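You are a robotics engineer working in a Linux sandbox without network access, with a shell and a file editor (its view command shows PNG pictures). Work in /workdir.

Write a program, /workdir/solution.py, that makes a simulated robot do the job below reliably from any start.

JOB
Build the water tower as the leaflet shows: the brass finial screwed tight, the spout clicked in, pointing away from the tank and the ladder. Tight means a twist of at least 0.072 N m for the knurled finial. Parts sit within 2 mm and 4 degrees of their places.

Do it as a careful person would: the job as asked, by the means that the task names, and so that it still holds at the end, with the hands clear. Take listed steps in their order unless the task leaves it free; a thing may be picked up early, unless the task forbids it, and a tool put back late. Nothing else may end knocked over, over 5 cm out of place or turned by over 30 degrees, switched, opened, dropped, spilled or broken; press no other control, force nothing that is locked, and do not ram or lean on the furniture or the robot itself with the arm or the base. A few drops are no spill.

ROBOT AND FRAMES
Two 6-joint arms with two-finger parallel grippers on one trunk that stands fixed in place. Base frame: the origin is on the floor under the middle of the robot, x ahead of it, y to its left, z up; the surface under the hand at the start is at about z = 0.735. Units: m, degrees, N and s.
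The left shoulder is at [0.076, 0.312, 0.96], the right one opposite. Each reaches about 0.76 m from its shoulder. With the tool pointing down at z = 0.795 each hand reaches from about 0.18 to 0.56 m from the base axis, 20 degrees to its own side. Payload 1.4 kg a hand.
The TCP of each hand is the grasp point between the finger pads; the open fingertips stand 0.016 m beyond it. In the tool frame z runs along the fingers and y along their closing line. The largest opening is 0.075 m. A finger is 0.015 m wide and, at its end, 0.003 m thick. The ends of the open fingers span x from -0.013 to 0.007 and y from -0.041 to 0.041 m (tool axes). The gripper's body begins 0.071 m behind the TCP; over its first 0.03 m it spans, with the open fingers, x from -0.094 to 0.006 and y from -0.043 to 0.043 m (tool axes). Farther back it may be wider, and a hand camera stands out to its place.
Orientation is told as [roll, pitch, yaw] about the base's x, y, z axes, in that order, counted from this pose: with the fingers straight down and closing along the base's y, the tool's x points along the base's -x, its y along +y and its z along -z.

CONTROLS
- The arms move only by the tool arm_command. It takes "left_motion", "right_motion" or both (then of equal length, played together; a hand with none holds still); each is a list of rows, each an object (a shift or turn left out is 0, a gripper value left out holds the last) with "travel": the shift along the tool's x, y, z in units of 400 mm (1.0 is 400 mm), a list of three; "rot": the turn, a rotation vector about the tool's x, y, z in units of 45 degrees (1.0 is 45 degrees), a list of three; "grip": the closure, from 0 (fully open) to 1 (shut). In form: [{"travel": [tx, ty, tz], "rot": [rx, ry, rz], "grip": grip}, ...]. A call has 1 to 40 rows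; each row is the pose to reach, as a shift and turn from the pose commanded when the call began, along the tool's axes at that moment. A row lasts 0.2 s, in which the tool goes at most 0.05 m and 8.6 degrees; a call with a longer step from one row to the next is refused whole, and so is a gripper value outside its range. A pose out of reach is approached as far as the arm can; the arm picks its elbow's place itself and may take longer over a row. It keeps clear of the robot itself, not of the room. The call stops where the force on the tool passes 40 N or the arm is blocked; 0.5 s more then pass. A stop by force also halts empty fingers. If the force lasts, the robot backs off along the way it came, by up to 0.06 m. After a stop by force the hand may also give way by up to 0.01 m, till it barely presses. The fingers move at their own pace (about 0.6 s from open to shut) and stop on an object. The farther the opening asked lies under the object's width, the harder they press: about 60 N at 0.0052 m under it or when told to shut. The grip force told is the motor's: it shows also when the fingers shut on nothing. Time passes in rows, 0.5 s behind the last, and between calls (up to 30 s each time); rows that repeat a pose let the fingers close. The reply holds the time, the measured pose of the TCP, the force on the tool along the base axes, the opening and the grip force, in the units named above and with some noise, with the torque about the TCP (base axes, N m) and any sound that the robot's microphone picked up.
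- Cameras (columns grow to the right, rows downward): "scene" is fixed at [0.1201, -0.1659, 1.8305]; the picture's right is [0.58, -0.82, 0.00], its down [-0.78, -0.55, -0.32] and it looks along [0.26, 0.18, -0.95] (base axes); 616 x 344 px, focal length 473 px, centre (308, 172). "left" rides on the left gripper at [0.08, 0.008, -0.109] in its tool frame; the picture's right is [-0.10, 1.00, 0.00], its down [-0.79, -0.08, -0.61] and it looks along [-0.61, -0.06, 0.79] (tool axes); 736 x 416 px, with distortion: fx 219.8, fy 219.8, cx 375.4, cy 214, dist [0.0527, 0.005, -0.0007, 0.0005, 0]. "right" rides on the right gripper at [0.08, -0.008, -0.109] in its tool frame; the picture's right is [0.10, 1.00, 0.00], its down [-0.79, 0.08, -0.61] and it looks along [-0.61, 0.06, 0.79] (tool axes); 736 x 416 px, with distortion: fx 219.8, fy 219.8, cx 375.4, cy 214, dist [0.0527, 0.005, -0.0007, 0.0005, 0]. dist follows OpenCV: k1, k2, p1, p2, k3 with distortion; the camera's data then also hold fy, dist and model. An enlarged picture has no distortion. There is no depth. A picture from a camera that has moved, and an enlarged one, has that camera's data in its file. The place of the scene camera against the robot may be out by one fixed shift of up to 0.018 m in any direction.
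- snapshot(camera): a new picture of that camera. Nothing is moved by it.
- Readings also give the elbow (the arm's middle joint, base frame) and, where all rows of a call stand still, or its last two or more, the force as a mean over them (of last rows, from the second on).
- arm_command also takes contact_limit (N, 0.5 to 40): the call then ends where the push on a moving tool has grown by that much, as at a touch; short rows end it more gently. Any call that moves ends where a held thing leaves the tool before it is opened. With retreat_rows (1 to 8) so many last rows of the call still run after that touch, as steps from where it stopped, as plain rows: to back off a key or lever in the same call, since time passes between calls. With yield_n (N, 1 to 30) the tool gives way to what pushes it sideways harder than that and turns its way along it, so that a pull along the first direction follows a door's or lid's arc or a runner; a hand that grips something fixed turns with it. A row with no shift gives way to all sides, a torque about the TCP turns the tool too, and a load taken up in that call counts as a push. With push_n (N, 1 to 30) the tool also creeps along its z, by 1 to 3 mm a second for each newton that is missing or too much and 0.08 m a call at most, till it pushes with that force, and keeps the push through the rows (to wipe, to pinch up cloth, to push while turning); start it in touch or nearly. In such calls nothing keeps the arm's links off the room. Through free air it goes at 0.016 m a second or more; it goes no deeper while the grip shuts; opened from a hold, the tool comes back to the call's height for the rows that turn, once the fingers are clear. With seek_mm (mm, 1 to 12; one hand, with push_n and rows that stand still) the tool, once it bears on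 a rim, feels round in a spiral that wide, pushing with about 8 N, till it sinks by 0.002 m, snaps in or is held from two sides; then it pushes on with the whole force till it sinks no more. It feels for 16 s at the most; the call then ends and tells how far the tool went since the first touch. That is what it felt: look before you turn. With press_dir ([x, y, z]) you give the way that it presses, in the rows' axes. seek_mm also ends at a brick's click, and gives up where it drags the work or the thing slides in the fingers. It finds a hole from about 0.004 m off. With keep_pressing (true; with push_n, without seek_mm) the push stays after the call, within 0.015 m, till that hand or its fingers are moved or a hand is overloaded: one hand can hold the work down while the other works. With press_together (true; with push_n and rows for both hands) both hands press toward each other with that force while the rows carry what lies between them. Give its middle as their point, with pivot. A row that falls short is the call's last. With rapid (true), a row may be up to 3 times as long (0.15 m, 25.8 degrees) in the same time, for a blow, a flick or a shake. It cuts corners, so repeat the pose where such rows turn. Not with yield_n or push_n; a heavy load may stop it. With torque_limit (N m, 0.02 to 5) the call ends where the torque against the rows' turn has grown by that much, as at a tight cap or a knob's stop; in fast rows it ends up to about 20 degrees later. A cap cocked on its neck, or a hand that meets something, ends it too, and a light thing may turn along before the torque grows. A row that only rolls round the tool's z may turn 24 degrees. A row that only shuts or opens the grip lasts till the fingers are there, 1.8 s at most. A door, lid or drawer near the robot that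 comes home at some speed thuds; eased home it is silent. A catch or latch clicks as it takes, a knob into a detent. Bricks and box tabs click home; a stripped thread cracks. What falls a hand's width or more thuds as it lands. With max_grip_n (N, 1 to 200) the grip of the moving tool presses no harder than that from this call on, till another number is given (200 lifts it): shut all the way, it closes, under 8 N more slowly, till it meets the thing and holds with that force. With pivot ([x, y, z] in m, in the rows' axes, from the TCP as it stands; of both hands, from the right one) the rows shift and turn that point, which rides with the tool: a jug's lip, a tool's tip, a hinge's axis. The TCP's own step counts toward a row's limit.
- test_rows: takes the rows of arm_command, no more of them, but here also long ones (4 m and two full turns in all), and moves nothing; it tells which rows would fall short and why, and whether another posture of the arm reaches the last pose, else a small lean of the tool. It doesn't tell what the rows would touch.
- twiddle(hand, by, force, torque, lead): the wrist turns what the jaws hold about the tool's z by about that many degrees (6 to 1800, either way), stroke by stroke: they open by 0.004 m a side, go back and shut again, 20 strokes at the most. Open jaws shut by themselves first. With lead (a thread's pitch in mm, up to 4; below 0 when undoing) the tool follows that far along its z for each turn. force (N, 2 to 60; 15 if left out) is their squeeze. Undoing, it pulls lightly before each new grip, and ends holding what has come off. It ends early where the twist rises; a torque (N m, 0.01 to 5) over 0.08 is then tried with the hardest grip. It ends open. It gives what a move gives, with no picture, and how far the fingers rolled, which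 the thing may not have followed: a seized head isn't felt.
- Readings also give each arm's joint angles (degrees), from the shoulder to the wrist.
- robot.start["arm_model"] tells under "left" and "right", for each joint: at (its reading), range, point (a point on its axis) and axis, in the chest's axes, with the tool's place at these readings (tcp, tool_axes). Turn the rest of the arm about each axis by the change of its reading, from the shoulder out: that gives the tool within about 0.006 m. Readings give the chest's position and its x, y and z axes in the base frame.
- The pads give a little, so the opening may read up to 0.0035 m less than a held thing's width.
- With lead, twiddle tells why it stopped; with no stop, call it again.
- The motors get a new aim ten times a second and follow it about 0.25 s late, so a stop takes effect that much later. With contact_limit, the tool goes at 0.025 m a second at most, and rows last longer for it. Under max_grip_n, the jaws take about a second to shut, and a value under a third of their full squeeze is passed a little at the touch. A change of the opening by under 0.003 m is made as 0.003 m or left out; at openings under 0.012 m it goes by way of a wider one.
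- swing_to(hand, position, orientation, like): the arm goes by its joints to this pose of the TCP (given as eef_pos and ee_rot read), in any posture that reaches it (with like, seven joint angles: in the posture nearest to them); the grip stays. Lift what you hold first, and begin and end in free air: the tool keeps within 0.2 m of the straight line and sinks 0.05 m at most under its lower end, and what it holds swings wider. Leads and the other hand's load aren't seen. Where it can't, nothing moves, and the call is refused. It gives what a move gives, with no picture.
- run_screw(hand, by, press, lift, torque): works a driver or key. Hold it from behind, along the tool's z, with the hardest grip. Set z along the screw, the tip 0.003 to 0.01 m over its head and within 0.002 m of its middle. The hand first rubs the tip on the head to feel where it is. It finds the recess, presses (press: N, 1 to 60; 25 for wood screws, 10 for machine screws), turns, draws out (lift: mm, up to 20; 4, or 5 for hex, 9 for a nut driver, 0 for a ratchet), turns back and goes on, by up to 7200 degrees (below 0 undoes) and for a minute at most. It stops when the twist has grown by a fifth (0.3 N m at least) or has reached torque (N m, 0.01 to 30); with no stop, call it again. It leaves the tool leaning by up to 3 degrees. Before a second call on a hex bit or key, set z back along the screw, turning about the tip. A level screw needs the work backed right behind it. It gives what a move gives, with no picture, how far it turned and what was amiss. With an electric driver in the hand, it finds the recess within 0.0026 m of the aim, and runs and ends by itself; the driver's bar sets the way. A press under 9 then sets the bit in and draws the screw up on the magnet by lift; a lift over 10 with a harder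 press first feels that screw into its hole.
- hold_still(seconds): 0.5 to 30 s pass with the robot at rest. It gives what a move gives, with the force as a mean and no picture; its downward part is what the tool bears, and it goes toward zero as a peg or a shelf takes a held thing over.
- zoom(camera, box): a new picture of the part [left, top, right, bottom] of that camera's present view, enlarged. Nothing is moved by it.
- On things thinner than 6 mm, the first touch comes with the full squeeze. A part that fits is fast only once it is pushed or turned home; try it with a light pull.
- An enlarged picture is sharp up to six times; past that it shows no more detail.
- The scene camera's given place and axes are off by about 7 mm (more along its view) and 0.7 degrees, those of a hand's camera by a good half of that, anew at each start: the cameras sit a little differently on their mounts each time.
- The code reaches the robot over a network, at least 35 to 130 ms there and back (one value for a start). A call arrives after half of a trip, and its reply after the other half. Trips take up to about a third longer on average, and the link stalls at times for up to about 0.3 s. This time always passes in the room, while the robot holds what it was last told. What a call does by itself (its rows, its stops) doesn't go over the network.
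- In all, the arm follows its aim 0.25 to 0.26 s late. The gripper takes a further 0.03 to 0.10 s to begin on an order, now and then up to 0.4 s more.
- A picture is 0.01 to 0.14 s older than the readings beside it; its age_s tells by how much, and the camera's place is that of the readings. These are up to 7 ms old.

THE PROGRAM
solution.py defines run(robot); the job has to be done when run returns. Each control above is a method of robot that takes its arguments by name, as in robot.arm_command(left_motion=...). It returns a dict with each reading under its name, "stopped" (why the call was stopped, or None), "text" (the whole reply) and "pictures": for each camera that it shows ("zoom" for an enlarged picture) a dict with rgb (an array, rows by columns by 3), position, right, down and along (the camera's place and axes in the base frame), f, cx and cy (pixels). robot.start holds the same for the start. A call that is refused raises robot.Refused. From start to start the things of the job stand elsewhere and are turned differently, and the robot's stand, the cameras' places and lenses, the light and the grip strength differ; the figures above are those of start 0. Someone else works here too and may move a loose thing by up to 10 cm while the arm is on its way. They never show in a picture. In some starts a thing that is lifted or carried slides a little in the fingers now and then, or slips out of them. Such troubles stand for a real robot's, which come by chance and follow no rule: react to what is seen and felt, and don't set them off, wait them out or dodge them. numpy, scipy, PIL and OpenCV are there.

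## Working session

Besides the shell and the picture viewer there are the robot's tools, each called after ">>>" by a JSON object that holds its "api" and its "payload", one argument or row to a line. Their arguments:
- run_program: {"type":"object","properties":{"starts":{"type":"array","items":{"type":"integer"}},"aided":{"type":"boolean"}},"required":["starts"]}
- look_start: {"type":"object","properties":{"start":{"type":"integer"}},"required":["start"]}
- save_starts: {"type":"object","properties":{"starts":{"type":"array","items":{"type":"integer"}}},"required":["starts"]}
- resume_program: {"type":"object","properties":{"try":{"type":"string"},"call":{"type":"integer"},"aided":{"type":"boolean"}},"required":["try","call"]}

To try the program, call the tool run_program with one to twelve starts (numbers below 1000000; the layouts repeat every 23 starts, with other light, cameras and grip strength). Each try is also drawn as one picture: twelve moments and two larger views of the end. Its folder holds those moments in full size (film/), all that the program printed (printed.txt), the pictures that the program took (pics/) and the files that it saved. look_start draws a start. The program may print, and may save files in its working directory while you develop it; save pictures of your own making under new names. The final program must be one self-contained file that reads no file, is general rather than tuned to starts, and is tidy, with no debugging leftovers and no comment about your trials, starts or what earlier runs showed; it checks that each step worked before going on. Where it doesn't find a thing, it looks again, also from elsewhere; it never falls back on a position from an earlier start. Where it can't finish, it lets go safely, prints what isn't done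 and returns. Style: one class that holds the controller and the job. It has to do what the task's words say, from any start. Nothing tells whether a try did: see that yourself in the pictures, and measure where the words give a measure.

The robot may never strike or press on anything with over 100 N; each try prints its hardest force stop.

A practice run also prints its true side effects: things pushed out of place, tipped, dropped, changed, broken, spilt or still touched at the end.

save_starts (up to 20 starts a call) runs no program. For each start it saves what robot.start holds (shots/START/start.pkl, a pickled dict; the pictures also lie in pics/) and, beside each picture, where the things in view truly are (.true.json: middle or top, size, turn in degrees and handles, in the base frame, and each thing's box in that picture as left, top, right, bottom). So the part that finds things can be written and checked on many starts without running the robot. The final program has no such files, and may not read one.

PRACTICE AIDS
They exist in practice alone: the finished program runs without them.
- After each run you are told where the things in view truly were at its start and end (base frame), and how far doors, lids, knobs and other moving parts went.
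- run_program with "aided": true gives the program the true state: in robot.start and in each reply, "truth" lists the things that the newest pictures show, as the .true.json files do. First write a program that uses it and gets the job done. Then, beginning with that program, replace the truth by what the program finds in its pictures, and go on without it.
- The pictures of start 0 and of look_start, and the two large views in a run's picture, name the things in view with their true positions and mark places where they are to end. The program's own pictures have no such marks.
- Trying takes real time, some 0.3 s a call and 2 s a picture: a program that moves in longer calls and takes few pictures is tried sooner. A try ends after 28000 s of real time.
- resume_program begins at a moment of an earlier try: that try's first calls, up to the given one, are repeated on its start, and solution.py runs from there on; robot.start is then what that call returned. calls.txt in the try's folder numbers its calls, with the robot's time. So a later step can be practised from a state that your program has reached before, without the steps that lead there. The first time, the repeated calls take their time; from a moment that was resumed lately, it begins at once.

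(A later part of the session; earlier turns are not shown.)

>>> {"api": "run_program", "payload": {
  "starts": [24,27,29,30,33,36,37,38,40,41]
}}

```text
start 24: the program ran to its end; ended at 1927 s after 1218 calls; force stops 0; side effects: none; picture: runs/029_start24/film.png
truly, at the start (base frame, m): boarded pipe shaft middle [0.361, 0.288, 0.775], turned 162.0 degrees; timber leg middle [0.49, 0.22, 0.778], turned -90.0 degrees; timber leg middle [0.49, 0.175, 0.778], turned -90.0 degrees; timber leg middle [0.49, 0.13, 0.778], turned -90.0 degrees; timber leg middle [0.49, 0.085, 0.778], turned -90.0 degrees; plank deck middle [0.321, -0.276, 0.751], turned 84.0 degrees; stave tank middle [0.404, -0.395, 0.769], turned -15.0 degrees; conical roof middle [0.502, -0.223, 0.754], turned -141.0 degrees; ladder middle [0.41, 0.23, 0.79], turned -90.0 degrees; knurled finial middle [0.341, -0.389, 0.751], turned 137.0 degrees; filler spout middle [0.592, 0.128, 0.75], turned 20.0 degrees; blue plug middle [0.57, 0.625, 0.741], turned -180.0 degrees; blue lead middle [0.59, 0.471, 0.737]; green club t-shirt middle [0.434, -0.73, 0.765], its own corners (two of the hem, then the upper outer ends) [[0.356, -0.709, 0.737], [0.422, -0.759, 0.74], [0.421, -0.816, 0.736], [0.379, -0.641, 0.736]], the middle of its top edge [0.532, -0.755, 0.744], 18% lying open; blue plug middle [0.61, 0.625, 0.741], turned -180.0 degrees; yellow plug middle [0.655, 0.625, 0.741], turned -180.0 degrees
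truly, at the end (base frame, m): boarded pipe shaft middle [0.465, -0.07, 0.783], turned 89.0 degrees; timber leg middle [0.444, -0.093, 0.786], turned -2.0 degrees; timber leg middle [0.445, -0.047, 0.786], turned -92.0 degrees; timber leg middle [0.486, -0.094, 0.786], turned -1.0 degrees; timber leg middle [0.487, -0.047, 0.786], turned 179.0 degrees; plank deck middle [0.466, -0.07, 0.821], turned -92.0 degrees; stave tank middle [0.466, -0.069, 0.848], turned 72.0 degrees; conical roof middle [0.466, -0.07, 0.883], turned -101.0 degrees; ladder middle [0.464, -0.129, 0.798], turned -92.0 degrees; knurled finial middle [0.465, -0.07, 0.905], turned 76.0 degrees; filler spout middle [0.468, -0.012, 0.84], turned -91.0 degrees; green club t-shirt middle [0.434, -0.73, 0.765], its own corners (two of the hem, then the upper outer ends) [[0.356, -0.709, 0.737], [0.422, -0.759, 0.74], [0.421, -0.816, 0.736], [0.379, -0.641, 0.736]], the middle of its top edge [0.532, -0.755, 0.744], 18% lying open; blue lead middle [0.59, 0.471, 0.737]; blue plug middle [0.57, 0.625, 0.741], turned -180.0 degrees
[586] finial Setback: the finial does not go onto the rod
[945] spout Setback: the spout does not go into its socket
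[1102] spout Setback: the spout does not go into its socket
   SOUND 1208 heard: snap
shaft:2m/2t@137 leg:2m/1t@176 leg:2m/1t@217 leg:2m/2t@272 leg:2m/3t@353 deck:2m/0t@421 tank:2m/0t@467 roof:2m/0t@508 finial:4m/0t@731 ladder:2m/1t@776 spout:11m/26t@1213
end calls 1218 pics 382 clock 1926.6 O [ 0.477 -0.054  0.744]
shaft*(-0.0,0.1,7.6;t0.1,y0.3) leg*(21.1,23.1,8.0;t0.1,y-90.5) leg*(21.0,-22.8,8.0;t0.1,y90.0) leg*(-20.8,22.8,8.0;t0.1,y-0.3) leg*(-21.0,-23.0,8.0;t0.0,y87.4) deck*(-0.0,-0.1,69.9;t0.1,y-0.0) tank*(-0.1,0.5,78.8;t0.2,y89.8) roof*(0.5,-0.2,128.8;t0.2,y44.9) finial*(0.0,-0.0,147.8;t0.0,y0.0) ladder*(-0.1,-58.6,8.1;t0.1,y-0.8) spout*(0.0,42.9,72.9;t0.1,y-0.0)

start 27: the program ran to its end; ended at 1461 s after 786 calls; force stops 6, the hardest at 45 N; side effects: tower roof is still touched; tower ladder is still touched; picture: runs/029_start27/film.png
truly, at the start (base frame, m): boarded pipe shaft middle [0.458, 0.188, 0.775], turned -54.0 degrees; timber leg middle [0.49, 0.17, 0.778], turned -90.0 degrees; timber leg middle [0.49, 0.125, 0.778], turned -90.0 degrees; timber leg middle [0.49, 0.08, 0.778], turned -90.0 degrees; timber leg middle [0.49, 0.035, 0.778], turned -90.0 degrees; plank deck middle [0.39, -0.31, 0.751], turned -90.0 degrees; stave tank middle [0.33, -0.459, 0.769], turned -76.0 degrees; conical roof middle [0.528, -0.485, 0.754], turned 83.0 degrees; ladder middle [0.41, 0.18, 0.79], turned -90.0 degrees; knurled finial middle [0.331, -0.362, 0.751], turned -119.0 degrees; filler spout middle [0.364, -0.048, 0.75], turned 43.0 degrees; tower base middle [0.465, -0.12, 0.822], turned -90.0 degrees; blue project board middle [0.56, -0.12, 0.742], turned -90.0 degrees; blue plug middle [0.57, 0.574, 0.741], turned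 180.0 degrees; blue lead middle [0.59, 0.421, 0.737]; blue plug middle [0.61, 0.574, 0.741], turned -180.0 degrees
truly, at the end (base frame, m): boarded pipe shaft middle [0.463, -0.167, 0.785], turned 0.0 degrees; timber leg middle [0.442, -0.19, 0.787], turned 1.0 degrees; timber leg middle [0.442, -0.144, 0.787], turned -90.0 degrees; timber leg middle [0.484, -0.189, 0.79], turned 0.0 degrees; timber leg middle [0.483, -0.143, 0.79], turned 180.0 degrees; plank deck middle [0.461, -0.166, 0.823], turned -90.0 degrees; stave tank middle [0.46, -0.166, 0.85], turned -76.0 degrees; conical roof middle [0.458, -0.166, 0.885], turned 138.0 degrees; ladder middle [0.452, -0.326, 0.79], turned 92.0 degrees; knurled finial middle [0.456, -0.167, 0.908], turned -123.0 degrees; filler spout middle [0.357, -0.098, 0.75], turned 44.0 degrees; tower base middle [0.461, -0.167, 0.824], turned -90.0 degrees; blue project board middle [0.555, -0.164, 0.742], turned -88.0 degrees; water tower leaflet middle [0.712, -0.16, 0.877], turned -88.0 degrees; blue lead middle [0.59, 0.421, 0.737]
are from after the stop); the commanded pose is now the measured one
[768] ladder Setback: the right hand was stopped: stopped in row 2 (right hand): the force on the tool passed its limit at 41 N (the readings are from after the stop); the commanded pose is now the measured one
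[777] ladder Setback: the right hand was stopped: stopped in row 3 (right hand): the force on the tool passed its limit at 42 N (the readings are from after the stop); the commanded pose is now the measured one
[786] ladder Traceback (most recent call last):
  File "<all>", line 1200, in glide
    return self.play(hand, forward(hand.links, q)[0], **options)
           ~~~~~~~~~^^^^^^^^^^^^^^^^^^^^^^^^^^^^^^^^^^^^^^^^^^^^
  File "/workdir/debug.py", line 57, in play
    try: return super().play(hand,aims,**kw)
                ~~~~~~~~~~~~^^^^^^^^^^^^^^^^
  File "<all>", line 1189, in play
    raise RuntimeError(f"the {hand.name} hand was stopped: {reply['stopped'] or 'out of reach'}")
RuntimeError: the right hand was stopped: stopped in row 7 (right hand): the force on the tool passed its limit at 43 N (the readings are from after the stop); the commanded pose is now the measured one

During handling of the above exception, another exception occurred:

Traceback (most recent call last):
  File "/workdir/debug.py", line 75, in advance
    if s.setbacks>LIMIT[0]: raise KeyError('too many setbacks: '+str(e))
                            ^^^^^^^^^^^^^^^^^^^^^^^^^^^^^^^^^^^^^^^^^^^^
KeyError: 'too many setbacks: the right hand was stopped: stopped in row 7 (right hand): the force on the tool passed its limit at 43 N (the readings are from after the stop); the commanded pose is now the measured one'
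shaft:2m/1t@124 leg:2m/1t@166 leg:2m/1t@216 leg:2m/3t@285 leg:2m/1t@323 deck:2m/0t@411 tank:3m/0t@461 roof:2m/0t@503 finial:3m/0t@673 ladder:8m/2t@786
end calls 786 pics 243 clock 1460.5 O [ 0.483 -0.108  0.744]
shaft*(0.2,-0.1,7.6;t0.0,y90.1) leg*(20.8,23.1,8.0;t0.1,y-89.9) leg*(21.0,-23.2,8.0;t0.1,y89.7) leg*(-20.7,23.2,8.0;t0.1,y0.4) leg*(-20.7,-23.2,8.0;t0.0,y90.1) deck*(0.7,-0.0,69.9;t0.1,y0.2) tank*(-0.4,0.5,79.0;t0.4,y0.2) roof*(0.0,0.9,128.9;t0.2,y59.9) finial*(0.0,0.0,148.0;t0.0,y0.0) ladder(-55.0,300.6,0.1;t0.6,y1.9) spout(-105.9,99.7,6.8;t90.5,y-41.2)

start 29: the program ran to its end; ended at 1564 s after 870 calls; force stops 0; side effects: none; picture: runs/029_start29/film.png
truly, at the start (base frame, m): boarded pipe shaft middle [0.512, 0.101, 0.775], turned 5.0 degrees; timber leg middle [0.49, 0.27, 0.778], turned -90.0 degrees; timber leg middle [0.49, 0.225, 0.778], turned -90.0 degrees; timber leg middle [0.49, 0.18, 0.778], turned -90.0 degrees; timber leg middle [0.49, 0.135, 0.778], turned -90.0 degrees; plank deck middle [0.39, -0.21, 0.751], turned -90.0 degrees; stave tank middle [0.58, -0.311, 0.769], turned -160.0 degrees; conical roof middle [0.413, -0.389, 0.754], turned 58.0 degrees; ladder middle [0.41, 0.28, 0.79], turned -90.0 degrees; knurled finial middle [0.308, -0.364, 0.751], turned -42.0 degrees; filler spout middle [0.564, 0.091, 0.75], turned 113.0 degrees; tower base middle [0.465, -0.02, 0.822], turned -90.0 degrees; blue project board middle [0.56, -0.02, 0.742], turned -90.0 degrees; water tower leaflet middle [0.717, -0.02, 0.877], turned -90.0 degrees
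truly, at the end (base frame, m): boarded pipe shaft middle [0.465, -0.02, 0.783], turned 0.0 degrees; timber leg middle [0.444, -0.043, 0.786], turned -90.0 degrees; timber leg middle [0.444, 0.004, 0.786], turned -90.0 degrees; timber leg middle [0.487, -0.043, 0.786], turned -1.0 degrees; timber leg middle [0.487, 0.004, 0.786], turned 180.0 degrees; plank deck middle [0.465, -0.019, 0.821], turned -90.0 degrees; stave tank middle [0.465, -0.019, 0.848], turned -112.0 degrees; conical roof middle [0.465, -0.019, 0.883], turned 148.0 degrees; ladder middle [0.466, -0.079, 0.798], turned -90.0 degrees; knurled finial middle [0.465, -0.02, 0.905], turned 116.0 degrees; filler spout middle [0.465, 0.039, 0.84], turned -90.0 degrees; green club t-shirt middle [0.433, -0.68, 0.765], its own corners (two of the hem, then the upper outer ends) [[0.356, -0.659, 0.737], [0.422, -0.709, 0.74], [0.421, -0.766, 0.736], [0.378, -0.591, 0.736]], the middle of its top edge [0.532, -0.705, 0.744], 18% lying open
   SOUND 860 heard: snap
shaft:2m/1t@133 leg:2m/1t@171 leg:2m/1t@218 leg:2m/1t@255 leg:2m/2t@313 deck:2m/0t@380 tank:2m/0t@429 roof:2m/0t@468 finial:3m/0t@638 ladder:2m/3t@702 spout:7m/6t@865
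end calls 870 pics 273 clock 1563.6 O [ 0.459 -0.006  0.744]
shaft*(-0.2,-0.1,7.6;t0.0,y-0.5) leg*(21.2,22.9,8.0;t0.1,y-90.7) leg*(21.1,-23.1,8.0;t0.2,y89.7) leg*(-20.7,23.3,8.0;t0.0,y0.3) leg*(-20.8,-22.9,8.0;t0.1,y0.6) deck*(0.1,0.4,69.9;t0.1,y0.3) tank*(-0.3,0.4,79.0;t0.3,y44.4) roof*(0.2,0.5,128.8;t0.4,y89.9) finial*(0.0,0.0,148.4;t0.0,y-0.0) ladder*(0.4,-59.3,8.2;t0.2,y-0.0) spout*(-0.1,43.4,73.0;t0.1,y0.3)

start 30: the program ran to its end; ended at 1247 s after 728 calls; force stops 0; side effects: none; picture: runs/029_start30/film.png
truly, at the start (base frame, m): boarded pipe shaft middle [0.31, 0.153, 0.775], turned 16.0 degrees; timber leg middle [0.44, 0.27, 0.778], turned -90.0 degrees; timber leg middle [0.44, 0.225, 0.778], turned -90.0 degrees; timber leg middle [0.44, 0.18, 0.778], turned -90.0 degrees; timber leg middle [0.44, 0.135, 0.778], turned -90.0 degrees; plank deck middle [0.288, -0.283, 0.751], turned -90.0 degrees; stave tank middle [0.495, -0.168, 0.769], turned -121.0 degrees; conical roof middle [0.381, -0.363, 0.754], turned -70.0 degrees; ladder middle [0.36, 0.28, 0.79], turned -90.0 degrees; knurled finial middle [0.344, -0.277, 0.751], turned -67.0 degrees; filler spout middle [0.294, 0.327, 0.75], turned 55.0 degrees; blue lead middle [0.54, 0.521, 0.737]; green club t-shirt middle [0.384, -0.68, 0.765], its own corners (two of the hem, then the upper outer ends) [[0.306, -0.659, 0.737], [0.372, -0.709, 0.74], [0.371, -0.766, 0.736], [0.329, -0.591, 0.736]], the middle of its top edge [0.482, -0.705, 0.744], 18% lying open; yellow lead middle [0.625, 0.521, 0.737]; tower base middle [0.415, -0.02, 0.822], turned -90.0 degrees; blue project board middle [0.51, -0.02, 0.742], turned -90.0 degrees
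truly, at the end (base frame, m): boarded pipe shaft middle [0.416, -0.019, 0.783], turned -90.0 degrees; timber leg middle [0.395, -0.043, 0.786], turned -90.0 degrees; timber leg middle [0.395, 0.004, 0.786], turned -90.0 degrees; timber leg middle [0.437, 0.004, 0.786], turned -179.0 degrees; plank deck middle [0.416, -0.019, 0.821], turned -90.0 degrees; stave tank middle [0.415, -0.02, 0.848], turned -117.0 degrees; conical roof middle [0.415, -0.019, 0.883], turned 17.0 degrees; ladder middle [0.451, -0.294, 0.747], turned -46.0 degrees; knurled finial middle [0.416, -0.019, 0.905], turned 165.0 degrees; filler spout middle [0.295, 0.327, 0.75], turned 55.0 degrees; tower base middle [0.416, -0.019, 0.822], turned -89.0 degrees; blue project board middle [0.511, -0.02, 0.742], turned -90.0 degrees; water tower leaflet middle [0.667, -0.02, 0.877], turned -90.0 degrees; blue lead middle [0.54, 0.521, 0.737]; blue plug middle [0.52, 0.675, 0.741], turned -180.0 degrees; green club t-shirt middle [0.384, -0.68, 0.765], its own corners (two of the hem, then the upper outer ends) [[0.306, -0.659, 0.737], [0.372, -0.709, 0.74], [0.371, -0.766, 0.736], [0.329, -0.591, 0.736]], the middle of its top edge [0.482, -0.705, 0.744], 18% lying open
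[728] ladder Setback: the fingers find no room round the ladder
[728] ladder Setback: the fingers find no room round the ladder
[728] ladder Setback: the fingers find no room round the ladder
[728] ladder Setback: the fingers find no room round the ladder
[728] ladder Setback: the fingers find no room round the ladder
[728] ladder Traceback (most recent call last):
  File "<all>", line 2199, in advance
    self.dislodge(part)
    ~~~~~~~~~~~~~^^^^^^
  File "/workdir/debug.py", line 86, in dislodge
    def dislodge(s,part): say('DISLODGE',ps(part.pose)); super().dislodge(part)
                                                         ~~~~~~~~~~~~~~~~^^^^^^
  File "<all>", line 2055, in dislodge
    raise RuntimeError(f"the fingers find no room round the {part.kind.name}")
RuntimeError: the fingers find no room round the ladder

During handling of the above exception, another exception occurred:

Traceback (most recent call last):
  File "/workdir/debug.py", line 75, in advance
    if s.setbacks>LIMIT[0]: raise KeyError('too many setbacks: '+str(e))
                            ^^^^^^^^^^^^^^^^^^^^^^^^^^^^^^^^^^^^^^^^^^^^
KeyError: 'too many setbacks: the fingers find no room round the ladder'
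shaft:2m/1t@115 leg:2m/1t@157 leg:2m/1t@207 leg:2m/3t@262 leg:2m/4t@333 deck:2m/0t@416 tank:2m/0t@469 roof:2m/0t@528 finial:3m/0t@698 ladder:8m/0t@728
end calls 728 pics 230 clock 1246.1 O [ 0.423 -0.018  0.744]
shaft*(-0.2,0.1,7.6;t0.1,y-89.7) leg*(20.9,23.1,8.0;t0.1,y-89.7) leg*(20.8,-22.8,8.0;t0.1,y90.6) leg*(-20.8,23.3,8.0;t0.1,y0.0) leg*(-20.8,-22.7,8.0;t0.2,y0.2) deck*(0.4,0.2,70.0;t0.1,y-0.1) tank*(-0.7,-0.6,79.1;t0.4,y-0.0) roof*(-0.9,0.0,129.0;t0.1,y89.9) finial*(0.0,0.0,148.2;t0.0,y0.0) ladder(563.7,-446.3,2.2;t93.1,y162.4) spout(-131.2,373.5,8.7;t90.7,y-77.1)

start 33: the program ran to its end; ended at 1602 s after 968 calls; force stops 0; side effects: none; picture: runs/029_start33/film.png
truly, at the start (base frame, m): boarded pipe shaft middle [0.45, 0.272, 0.766], turned -169.0 degrees; timber leg middle [0.49, 0.17, 0.778], turned -90.0 degrees; timber leg middle [0.49, 0.125, 0.778], turned -90.0 degrees; timber leg middle [0.49, 0.08, 0.778], turned -90.0 degrees; timber leg middle [0.49, 0.035, 0.778], turned -90.0 degrees; plank deck middle [0.349, -0.3, 0.751], turned 58.0 degrees; stave tank middle [0.5, -0.285, 0.769], turned -90.0 degrees; conical roof middle [0.556, -0.377, 0.754], turned 158.0 degrees; ladder middle [0.41, 0.18, 0.79], turned -90.0 degrees; knurled finial middle [0.328, -0.431, 0.751], turned 162.0 degrees; filler spout middle [0.329, -0.141, 0.75], turned 179.0 degrees; blue plug middle [0.57, 0.574, 0.741], turned 180.0 degrees; blue lead middle [0.59, 0.421, 0.737]; blue plug middle [0.61, 0.574, 0.741], turned -180.0 degrees; yellow plug middle [0.57, 0.686, 0.741], turned -180.0 degrees; green club t-shirt middle [0.433, -0.78, 0.765], its own corners (two of the hem, then the upper outer ends) [[0.356, -0.759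, 0.737], [0.422, -0.809, 0.74], [0.421, -0.866, 0.736], [0.378, -0.691, 0.736]], the middle of its top edge [0.532, -0.805, 0.744], 18% lying open
truly, at the end (base frame, m): boarded pipe shaft middle [0.466, -0.119, 0.783], turned 180.0 degrees; timber leg middle [0.445, -0.142, 0.786], turned 0.0 degrees; timber leg middle [0.445, -0.096, 0.786], turned -90.0 degrees; timber leg middle [0.487, -0.142, 0.786], turned -1.0 degrees; timber leg middle [0.487, -0.096, 0.786], turned 180.0 degrees; plank deck middle [0.466, -0.119, 0.821], turned -92.0 degrees; stave tank middle [0.466, -0.119, 0.848], turned -113.0 degrees; conical roof middle [0.466, -0.119, 0.883], turned -162.0 degrees; ladder middle [0.466, -0.178, 0.798], turned -92.0 degrees; knurled finial middle [0.466, -0.119, 0.905], turned 116.0 degrees; filler spout middle [0.468, -0.061, 0.84], turned -92.0 degrees; blue plug middle [0.57, 0.574, 0.741], turned 180.0 degrees; blue lead middle [0.59, 0.421, 0.737]; green club t-shirt middle [0.433, -0.78, 0.765], its own corners (two of the hem, then the upper outer ends) [[0.356, -0.759, 0.737], [0.422, -0.809, 0.74], [0.421, -0.866, 0.736], [0.378, -0.691, 0.736]], the middle of its top edge [0.532, -0.805, 0.744], 18% lying open
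   SOUND 958 heard: snap
shaft:3m/1t@118 leg:2m/1t@156 leg:2m/11t@321 leg:2m/3t@393 leg:2m/1t@443 deck:2m/0t@502 tank:2m/0t@555 roof:2m/0t@601 finial:4m/0t@770 ladder:4m/3t@861 spout:4m/3t@963
end calls 968 pics 299 clock 1601.7 O [ 0.477 -0.126  0.744]
shaft*(0.1,-0.1,7.5;t0.1,y-0.3) leg*(20.8,23.1,8.0;t0.2,y-90.2) leg*(21.3,-22.9,8.0;t0.1,y89.8) leg*(-20.7,23.0,8.0;t0.1,y0.0) leg*(-21.0,-22.9,8.0;t0.1,y89.8) deck*(0.2,-0.3,69.7;t0.1,y0.1) tank*(-0.1,-0.4,78.5;t0.4,y-14.7) roof*(-1.0,-0.2,128.5;t0.6,y45.5) finial*(-0.0,-0.0,147.8;t0.0,y0.0) ladder*(1.3,-59.4,7.9;t0.7,y1.0) spout*(0.1,42.7,72.7;t0.1,y0.1)

start 36: the program ran to its end; ended at 1861 s after 1095 calls; force stops 1, the hardest at 40 N; side effects: none; picture: runs/029_start36/film.png
truly, at the start (base frame, m): boarded pipe shaft middle [0.546, 0.016, 0.775], turned 76.0 degrees; timber leg middle [0.49, 0.27, 0.778], turned -90.0 degrees; timber leg middle [0.49, 0.225, 0.778], turned -90.0 degrees; timber leg middle [0.49, 0.18, 0.778], turned -90.0 degrees; timber leg middle [0.49, 0.135, 0.778], turned -90.0 degrees; plank deck middle [0.39, -0.326, 0.751], turned -3.0 degrees; stave tank middle [0.495, -0.244, 0.769], turned 28.0 degrees; conical roof middle [0.316, -0.193, 0.754], turned -119.0 degrees; ladder middle [0.41, 0.28, 0.79], turned -90.0 degrees; knurled finial middle [0.484, -0.352, 0.751], turned -150.0 degrees; filler spout middle [0.304, -0.064, 0.75], turned -120.0 degrees; tower base middle [0.465, -0.02, 0.822], turned -90.0 degrees; blue project board middle [0.56, -0.02, 0.742], turned -90.0 degrees; water tower leaflet middle [0.717, -0.02, 0.877], turned -90.0 degrees
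truly, at the end (base frame, m): boarded pipe shaft middle [0.466, -0.021, 0.783], turned 89.0 degrees; timber leg middle [0.445, -0.044, 0.786], turned 0.0 degrees; timber leg middle [0.445, 0.002, 0.786], turned -91.0 degrees; timber leg middle [0.487, -0.044, 0.786], turned 0.0 degrees; timber leg middle [0.487, 0.002, 0.786], turned 180.0 degrees; plank deck middle [0.466, -0.021, 0.821], turned -92.0 degrees; stave tank middle [0.466, -0.021, 0.848], turned 26.0 degrees; conical roof middle [0.466, -0.022, 0.883], turned 167.0 degrees; ladder middle [0.466, -0.079, 0.798], turned -90.0 degrees; knurled finial middle [0.466, -0.021, 0.905], turned -70.0 degrees; filler spout middle [0.467, 0.037, 0.84], turned -91.0 degrees; green club t-shirt middle [0.433, -0.68, 0.765], its own corners (two of the hem, then the upper outer ends) [[0.356, -0.659, 0.737], [0.422, -0.709, 0.74], [0.421, -0.766, 0.736], [0.378, -0.591, 0.736]], the middle of its top edge [0.532, -0.705, 0.744], 18% lying open; blue lead middle [0.59, 0.521, 0.737]
[273] leg Setback: the leg does not go into its socket
[790] finial Setback: the right hand was stopped: stopped in row 2 (right hand): the force on the tool passed its limit at 40 N (the readings are from after the stop); the commanded pose is now the measured one
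   SOUND 1085 heard: snap
shaft:2m/1t@108 leg:3m/14t@311 leg:4m/1t@386 leg:2m/3t@453 leg:2m/1t@497 deck:5m/0t@602 tank:2m/0t@653 roof:2m/0t@690 finial:5m/0t@881 ladder:2m/4t@965 spout:6m/2t@1090
end calls 1095 pics 347 clock 1860.9 O [ 0.465 -0.018  0.744]
shaft*(-0.2,0.1,7.5;t0.1,y89.8) leg*(20.9,22.7,8.0;t0.2,y-90.7) leg*(20.9,-23.2,8.0;t0.1,y89.9) leg*(-20.8,22.9,8.0;t0.2,y0.4) leg*(-20.8,-23.1,8.0;t0.4,y90.6) deck*(-0.2,0.5,69.9;t0.0,y-0.1) tank*(0.3,0.3,79.0;t0.4,y0.2) roof*(0.5,-0.2,128.9;t0.2,y-59.7) finial*(0.0,-0.0,148.1;t0.0,y-0.0) ladder*(0.1,-58.9,8.2;t0.4,y0.7) spout*(-0.1,43.5,72.9;t0.0,y-0.1)

start 37: the program ran to its end; ended at 1557 s after 903 calls; force stops 0; side effects: none; picture: runs/029_start37/film.png
truly, at the start (base frame, m): boarded pipe shaft middle [0.325, 0.043, 0.775], turned 30.0 degrees; timber leg middle [0.49, 0.27, 0.778], turned -90.0 degrees; timber leg middle [0.49, 0.225, 0.778], turned -90.0 degrees; timber leg middle [0.49, 0.18, 0.778], turned -90.0 degrees; timber leg middle [0.49, 0.135, 0.778], turned -90.0 degrees; plank deck middle [0.359, -0.218, 0.751], turned -170.0 degrees; stave tank middle [0.328, -0.349, 0.769], turned 41.0 degrees; conical roof middle [0.557, -0.265, 0.754], turned -58.0 degrees; ladder middle [0.41, 0.28, 0.79], turned -90.0 degrees; knurled finial middle [0.443, -0.224, 0.751], turned -137.0 degrees; filler spout middle [0.377, 0.146, 0.75], turned 6.0 degrees; tower base middle [0.465, -0.02, 0.822], turned -90.0 degrees; blue project board middle [0.56, -0.02, 0.742], turned -90.0 degrees; water tower leaflet middle [0.717, -0.02, 0.877], turned -90.0 degrees; blue lead middle [0.59, 0.521, 0.737]; blue plug middle [0.57, 0.675, 0.741], turned -180.0 degrees
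truly, at the end (base frame, m): boarded pipe shaft middle [0.466, -0.019, 0.783], turned -90.0 degrees; timber leg middle [0.445, -0.042, 0.786], turned 0.0 degrees; timber leg middle [0.445, 0.004, 0.786], turned -90.0 degrees; timber leg middle [0.487, -0.042, 0.786], turned 0.0 degrees; timber leg middle [0.487, 0.004, 0.786], turned 180.0 degrees; plank deck middle [0.466, -0.02, 0.821], turned -91.0 degrees; stave tank middle [0.466, -0.02, 0.848], turned 143.0 degrees; conical roof middle [0.466, -0.019, 0.883], turned -6.0 degrees; ladder middle [0.466, -0.078, 0.798], turned -91.0 degrees; knurled finial middle [0.466, -0.019, 0.905], turned -121.0 degrees; filler spout middle [0.467, 0.038, 0.84], turned -90.0 degrees; green club t-shirt middle [0.434, -0.68, 0.765], its own corners (two of the hem, then the upper outer ends) [[0.356, -0.659, 0.737], [0.422, -0.709, 0.74], [0.421, -0.766, 0.736], [0.379, -0.591, 0.736]], the middle of its top edge [0.532, -0.705, 0.744], 18% lying open; blue lead middle [0.59, 0.521, 0.737]
   SOUND 893 heard: snap
shaft:4m/1t@139 leg:2m/1t@182 leg:3m/1t@230 leg:2m/3t@286 leg:2m/1t@326 deck:2m/0t@383 tank:2m/0t@438 roof:2m/0t@481 finial:4m/0t@680 ladder:2m/3t@742 spout:6m/6t@898
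end calls 903 pics 287 clock 1557.3 O [0.477 0.006 0.744]
shaft*(0.2,0.1,7.7;t0.2,y-89.8) leg*(21.0,23.1,8.0;t0.2,y-90.2) leg*(21.3,-22.8,8.0;t0.1,y90.5) leg*(-20.7,22.8,8.0;t0.1,y0.2) leg*(-20.7,-23.2,8.0;t0.1,y89.8) deck*(0.7,0.4,69.9;t0.1,y0.4) tank*(-0.5,-0.2,79.0;t0.3,y104.5) roof*(-0.7,-0.5,128.9;t0.1,y44.9) finial*(-0.0,0.0,148.5;t0.0,y-0.0) ladder*(0.4,-58.9,8.2;t0.5,y-0.9) spout*(0.4,43.4,73.0;t0.1,y0.4)

start 38: the program ran to its end; ended at 1591 s after 962 calls; force stops 0; side effects: none; picture: runs/029_start38/film.png
truly, at the start (base frame, m): boarded pipe shaft middle [0.571, -0.095, 0.775], turned -58.0 degrees; timber leg middle [0.49, 0.27, 0.778], turned -90.0 degrees; timber leg middle [0.49, 0.225, 0.778], turned -90.0 degrees; timber leg middle [0.49, 0.18, 0.778], turned -90.0 degrees; timber leg middle [0.49, 0.135, 0.778], turned -90.0 degrees; plank deck middle [0.45, -0.386, 0.751], turned -100.0 degrees; stave tank middle [0.351, -0.168, 0.769], turned 61.0 degrees; conical roof middle [0.596, -0.312, 0.754], turned 72.0 degrees; ladder middle [0.41, 0.28, 0.79], turned -90.0 degrees; knurled finial middle [0.316, -0.328, 0.751], turned 101.0 degrees; filler spout middle [0.456, 0.117, 0.75], turned 95.0 degrees; green club t-shirt middle [0.434, -0.68, 0.765], its own corners (two of the hem, then the upper outer ends) [[0.356, -0.659, 0.737], [0.422, -0.709, 0.74], [0.421, -0.766, 0.736], [0.379, -0.591, 0.736]], the middle of its top edge [0.532, -0.705, 0.744], 18% lying open
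truly, at the end (base frame, m): boarded pipe shaft middle [0.466, -0.019, 0.783], turned -89.0 degrees; timber leg middle [0.444, -0.042, 0.786], turned 0.0 degrees; timber leg middle [0.445, 0.004, 0.786], turned -91.0 degrees; timber leg middle [0.486, -0.043, 0.786], turned -1.0 degrees; timber leg middle [0.487, 0.004, 0.786], turned 180.0 degrees; plank deck middle [0.465, -0.019, 0.821], turned -91.0 degrees; stave tank middle [0.465, -0.02, 0.848], turned 8.0 degrees; conical roof middle [0.465, -0.019, 0.883], turned 111.0 degrees; ladder middle [0.466, -0.078, 0.798], turned -90.0 degrees; knurled finial middle [0.465, -0.019, 0.905], turned 115.0 degrees; filler spout middle [0.466, 0.039, 0.84], turned -90.0 degrees; green club t-shirt middle [0.434, -0.68, 0.765], its own corners (two of the hem, then the upper outer ends) [[0.356, -0.659, 0.737], [0.422, -0.709, 0.74], [0.421, -0.766, 0.736], [0.379, -0.591, 0.736]], the middle of its top edge [0.532, -0.705, 0.744], 18% lying open; blue lead middle [0.59, 0.521, 0.737]
   SOUND 952 heard: snap
shaft:2m/1t@127 leg:2m/7t@251 leg:2m/1t@295 leg:2m/1t@335 leg:2m/2t@390 deck:2m/0t@503 tank:2m/0t@548 roof:2m/0t@589 finial:3m/0t@805 ladder:2m/1t@845 spout:6m/2t@957
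end calls 962 pics 286 clock 1591.4 O [ 0.465 -0.018  0.744]
shaft*(-0.2,0.2,7.6;t0.0,y0.2) leg*(20.8,23.2,8.1;t0.1,y-89.9) leg*(21.0,-22.7,8.0;t0.1,y90.5) leg*(-20.8,23.1,8.1;t0.1,y0.8) leg*(-20.8,-23.0,8.0;t0.3,y90.6) deck*(0.2,0.6,70.1;t0.1,y0.3) tank*(0.6,0.4,79.2;t0.3,y-45.0) roof*(0.2,0.9,129.0;t0.1,y44.7) finial*(0.0,-0.0,148.3;t0.0,y0.0) ladder*(0.5,-58.8,8.4;t0.4,y0.1) spout*(0.0,43.6,73.1;t0.1,y0.3)

start 40: the program ran to its end; ended at 1819 s after 1236 calls; force stops 0; side effects: none; picture: runs/029_start40/film.png
truly, at the start (base frame, m): boarded pipe shaft middle [0.504, -0.171, 0.775], turned 148.0 degrees; timber leg middle [0.54, 0.22, 0.778], turned -90.0 degrees; timber leg middle [0.54, 0.175, 0.778], turned -90.0 degrees; timber leg middle [0.54, 0.13, 0.778], turned -90.0 degrees; timber leg middle [0.54, 0.085, 0.778], turned -90.0 degrees; plank deck middle [0.411, -0.298, 0.751], turned -157.0 degrees; stave tank middle [0.545, -0.337, 0.769], turned -26.0 degrees; conical roof middle [0.574, -0.43, 0.754], turned 116.0 degrees; ladder middle [0.46, 0.23, 0.79], turned -90.0 degrees; knurled finial middle [0.442, -0.43, 0.751], turned 138.0 degrees; filler spout middle [0.615, 0.063, 0.75], turned -145.0 degrees; tower base middle [0.515, -0.07, 0.822], turned -90.0 degrees; blue project board middle [0.61, -0.07, 0.742], turned -90.0 degrees; blue lead middle [0.64, 0.471, 0.737]; water tower leaflet middle [0.767, -0.07, 0.877], turned -90.0 degrees
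truly, at the end (base frame, m): boarded pipe shaft middle [0.516, -0.069, 0.783], turned 90.0 degrees; timber leg middle [0.495, -0.092, 0.786], turned 0.0 degrees; timber leg middle [0.495, -0.046, 0.786], turned -91.0 degrees; timber leg middle [0.537, -0.093, 0.786], turned -1.0 degrees; timber leg middle [0.537, -0.046, 0.786], turned -180.0 degrees; plank deck middle [0.516, -0.069, 0.821], turned -91.0 degrees; stave tank middle [0.516, -0.069, 0.848], turned 16.0 degrees; conical roof middle [0.516, -0.069, 0.883], turned 162.0 degrees; ladder middle [0.516, -0.128, 0.798], turned -91.0 degrees; knurled finial middle [0.516, -0.069, 0.905], turned -167.0 degrees; filler spout middle [0.517, -0.011, 0.84], turned -90.0 degrees; green club t-shirt middle [0.483, -0.73, 0.765], its own corners (two of the hem, then the upper outer ends) [[0.406, -0.709, 0.737], [0.472, -0.759, 0.74], [0.471, -0.816, 0.736], [0.428, -0.641, 0.736]], the middle of its top edge [0.582, -0.755, 0.744], 18% lying open
[623] finial Setback: the finial does not go onto the rod
[705] finial Setback: the finial does not go onto the rod
[795] finial Setback: the finial does not go onto the rod
[886] finial Setback: the finial does not go onto the rod
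   SOUND 1226 heard: snap
shaft:2m/2t@125 leg:2m/4t@203 leg:2m/1t@246 leg:2m/1t@297 leg:2m/2t@351 deck:2m/0t@413 tank:2m/0t@466 roof:2m/0t@507 finial:8m/0t@1105 ladder:2m/1t@1151 spout:4m/2t@1231
end calls 1236 pics 444 clock 1818.5 O [ 0.513 -0.048  0.744]
shaft*(-0.1,0.1,7.6;t0.1,y0.4) leg*(20.9,23.2,8.0;t0.1,y-90.5) leg*(20.8,-23.1,8.0;t0.1,y89.9) leg*(-21.1,22.8,8.0;t0.1,y-0.6) leg*(-20.8,-23.1,8.1;t0.1,y90.3) deck*(0.5,0.4,69.9;t0.1,y0.3) tank*(-0.1,0.5,78.9;t0.3,y44.9) roof*(-0.5,-0.5,129.0;t0.1,y44.6) finial*(0.0,0.0,147.8;t0.0,y-0.0) ladder*(0.4,-58.9,8.1;t0.1,y-0.6) spout*(0.3,43.4,72.9;t0.1,y0.3)

start 41: the program ran to its end; ended at 1566 s after 842 calls; force stops 0; side effects: none; picture: runs/029_start41/film.png
truly, at the start (base frame, m): boarded pipe shaft middle [0.317, 0.155, 0.775], turned -156.0 degrees; timber leg middle [0.49, 0.27, 0.778], turned -90.0 degrees; timber leg middle [0.49, 0.225, 0.778], turned -90.0 degrees; timber leg middle [0.49, 0.18, 0.778], turned -90.0 degrees; timber leg middle [0.49, 0.135, 0.778], turned -90.0 degrees; plank deck middle [0.322, -0.189, 0.751], turned 98.0 degrees; stave tank middle [0.458, -0.193, 0.769], turned -15.0 degrees; conical roof middle [0.544, -0.345, 0.754], turned -117.0 degrees; ladder middle [0.41, 0.28, 0.79], turned -90.0 degrees; knurled finial middle [0.413, -0.361, 0.751], turned -98.0 degrees; filler spout middle [0.423, 0.333, 0.75], turned -145.0 degrees; tower base middle [0.465, -0.02, 0.822], turned -90.0 degrees; green club t-shirt middle [0.434, -0.68, 0.765], its own corners (two of the hem, then the upper outer ends) [[0.356, -0.659, 0.737], [0.422, -0.709, 0.74], [0.421, -0.766, 0.736], [0.379, -0.591, 0.736]], the middle of its top edge [0.532, -0.705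, 0.744], 18% lying open; blue project board middle [0.56, -0.02, 0.742], turned -90.0 degrees; blue lead middle [0.59, 0.521, 0.737]
truly, at the end (base frame, m): boarded pipe shaft middle [0.466, -0.019, 0.783], turned 90.0 degrees; timber leg middle [0.444, -0.042, 0.786], turned -90.0 degrees; timber leg middle [0.445, 0.004, 0.786], turned -92.0 degrees; timber leg middle [0.486, -0.042, 0.786], turned -91.0 degrees; timber leg middle [0.487, 0.004, 0.786], turned 180.0 degrees; plank deck middle [0.465, -0.019, 0.821], turned -91.0 degrees; stave tank middle [0.465, -0.019, 0.848], turned -1.0 degrees; conical roof middle [0.466, -0.019, 0.883], turned -79.0 degrees; ladder middle [0.465, -0.078, 0.798], turned -90.0 degrees; knurled finial middle [0.466, -0.019, 0.905], turned 123.0 degrees; filler spout middle [0.466, 0.039, 0.84], turned -91.0 degrees; green club t-shirt middle [0.434, -0.68, 0.765], its own corners (two of the hem, then the upper outer ends) [[0.356, -0.659, 0.737], [0.422, -0.709, 0.74], [0.421, -0.766, 0.736], [0.379, -0.591, 0.736]], the middle of its top edge [0.532, -0.705, 0.744], 18% lying open; blue lead middle [0.59, 0.521, 0.737]
   SOUND 832 heard: snap
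shaft:2m/1t@132 leg:2m/1t@176 leg:4m/2t@261 leg:2m/1t@308 leg:2m/2t@356 deck:2m/0t@421 tank:2m/0t@474 roof:2m/0t@519 finial:3m/0t@700 ladder:2m/2t@753 spout:4m/2t@837
end calls 842 pics 256 clock 1565.9 O [ 0.471 -0.006  0.744]
shaft*(0.1,0.2,7.6;t0.1,y-90.3) leg*(21.2,23.0,8.1;t0.1,y-89.9) leg*(21.1,-22.8,8.0;t0.1,y-0.7) leg*(-20.8,22.9,8.1;t0.1,y-0.4) leg*(-20.8,-23.1,8.0;t0.1,y-0.2) deck*(-0.0,0.3,69.8;t0.0,y-0.1) tank*(-0.9,0.1,78.8;t0.2,y14.8) roof*(0.6,0.1,128.7;t0.1,y29.7) finial*(-0.0,-0.0,148.3;t0.0,y-0.0) ladder*(0.4,-58.7,8.2;t0.4,y0.4) spout*(0.0,43.3,72.8;t0.0,y-0.1)
```

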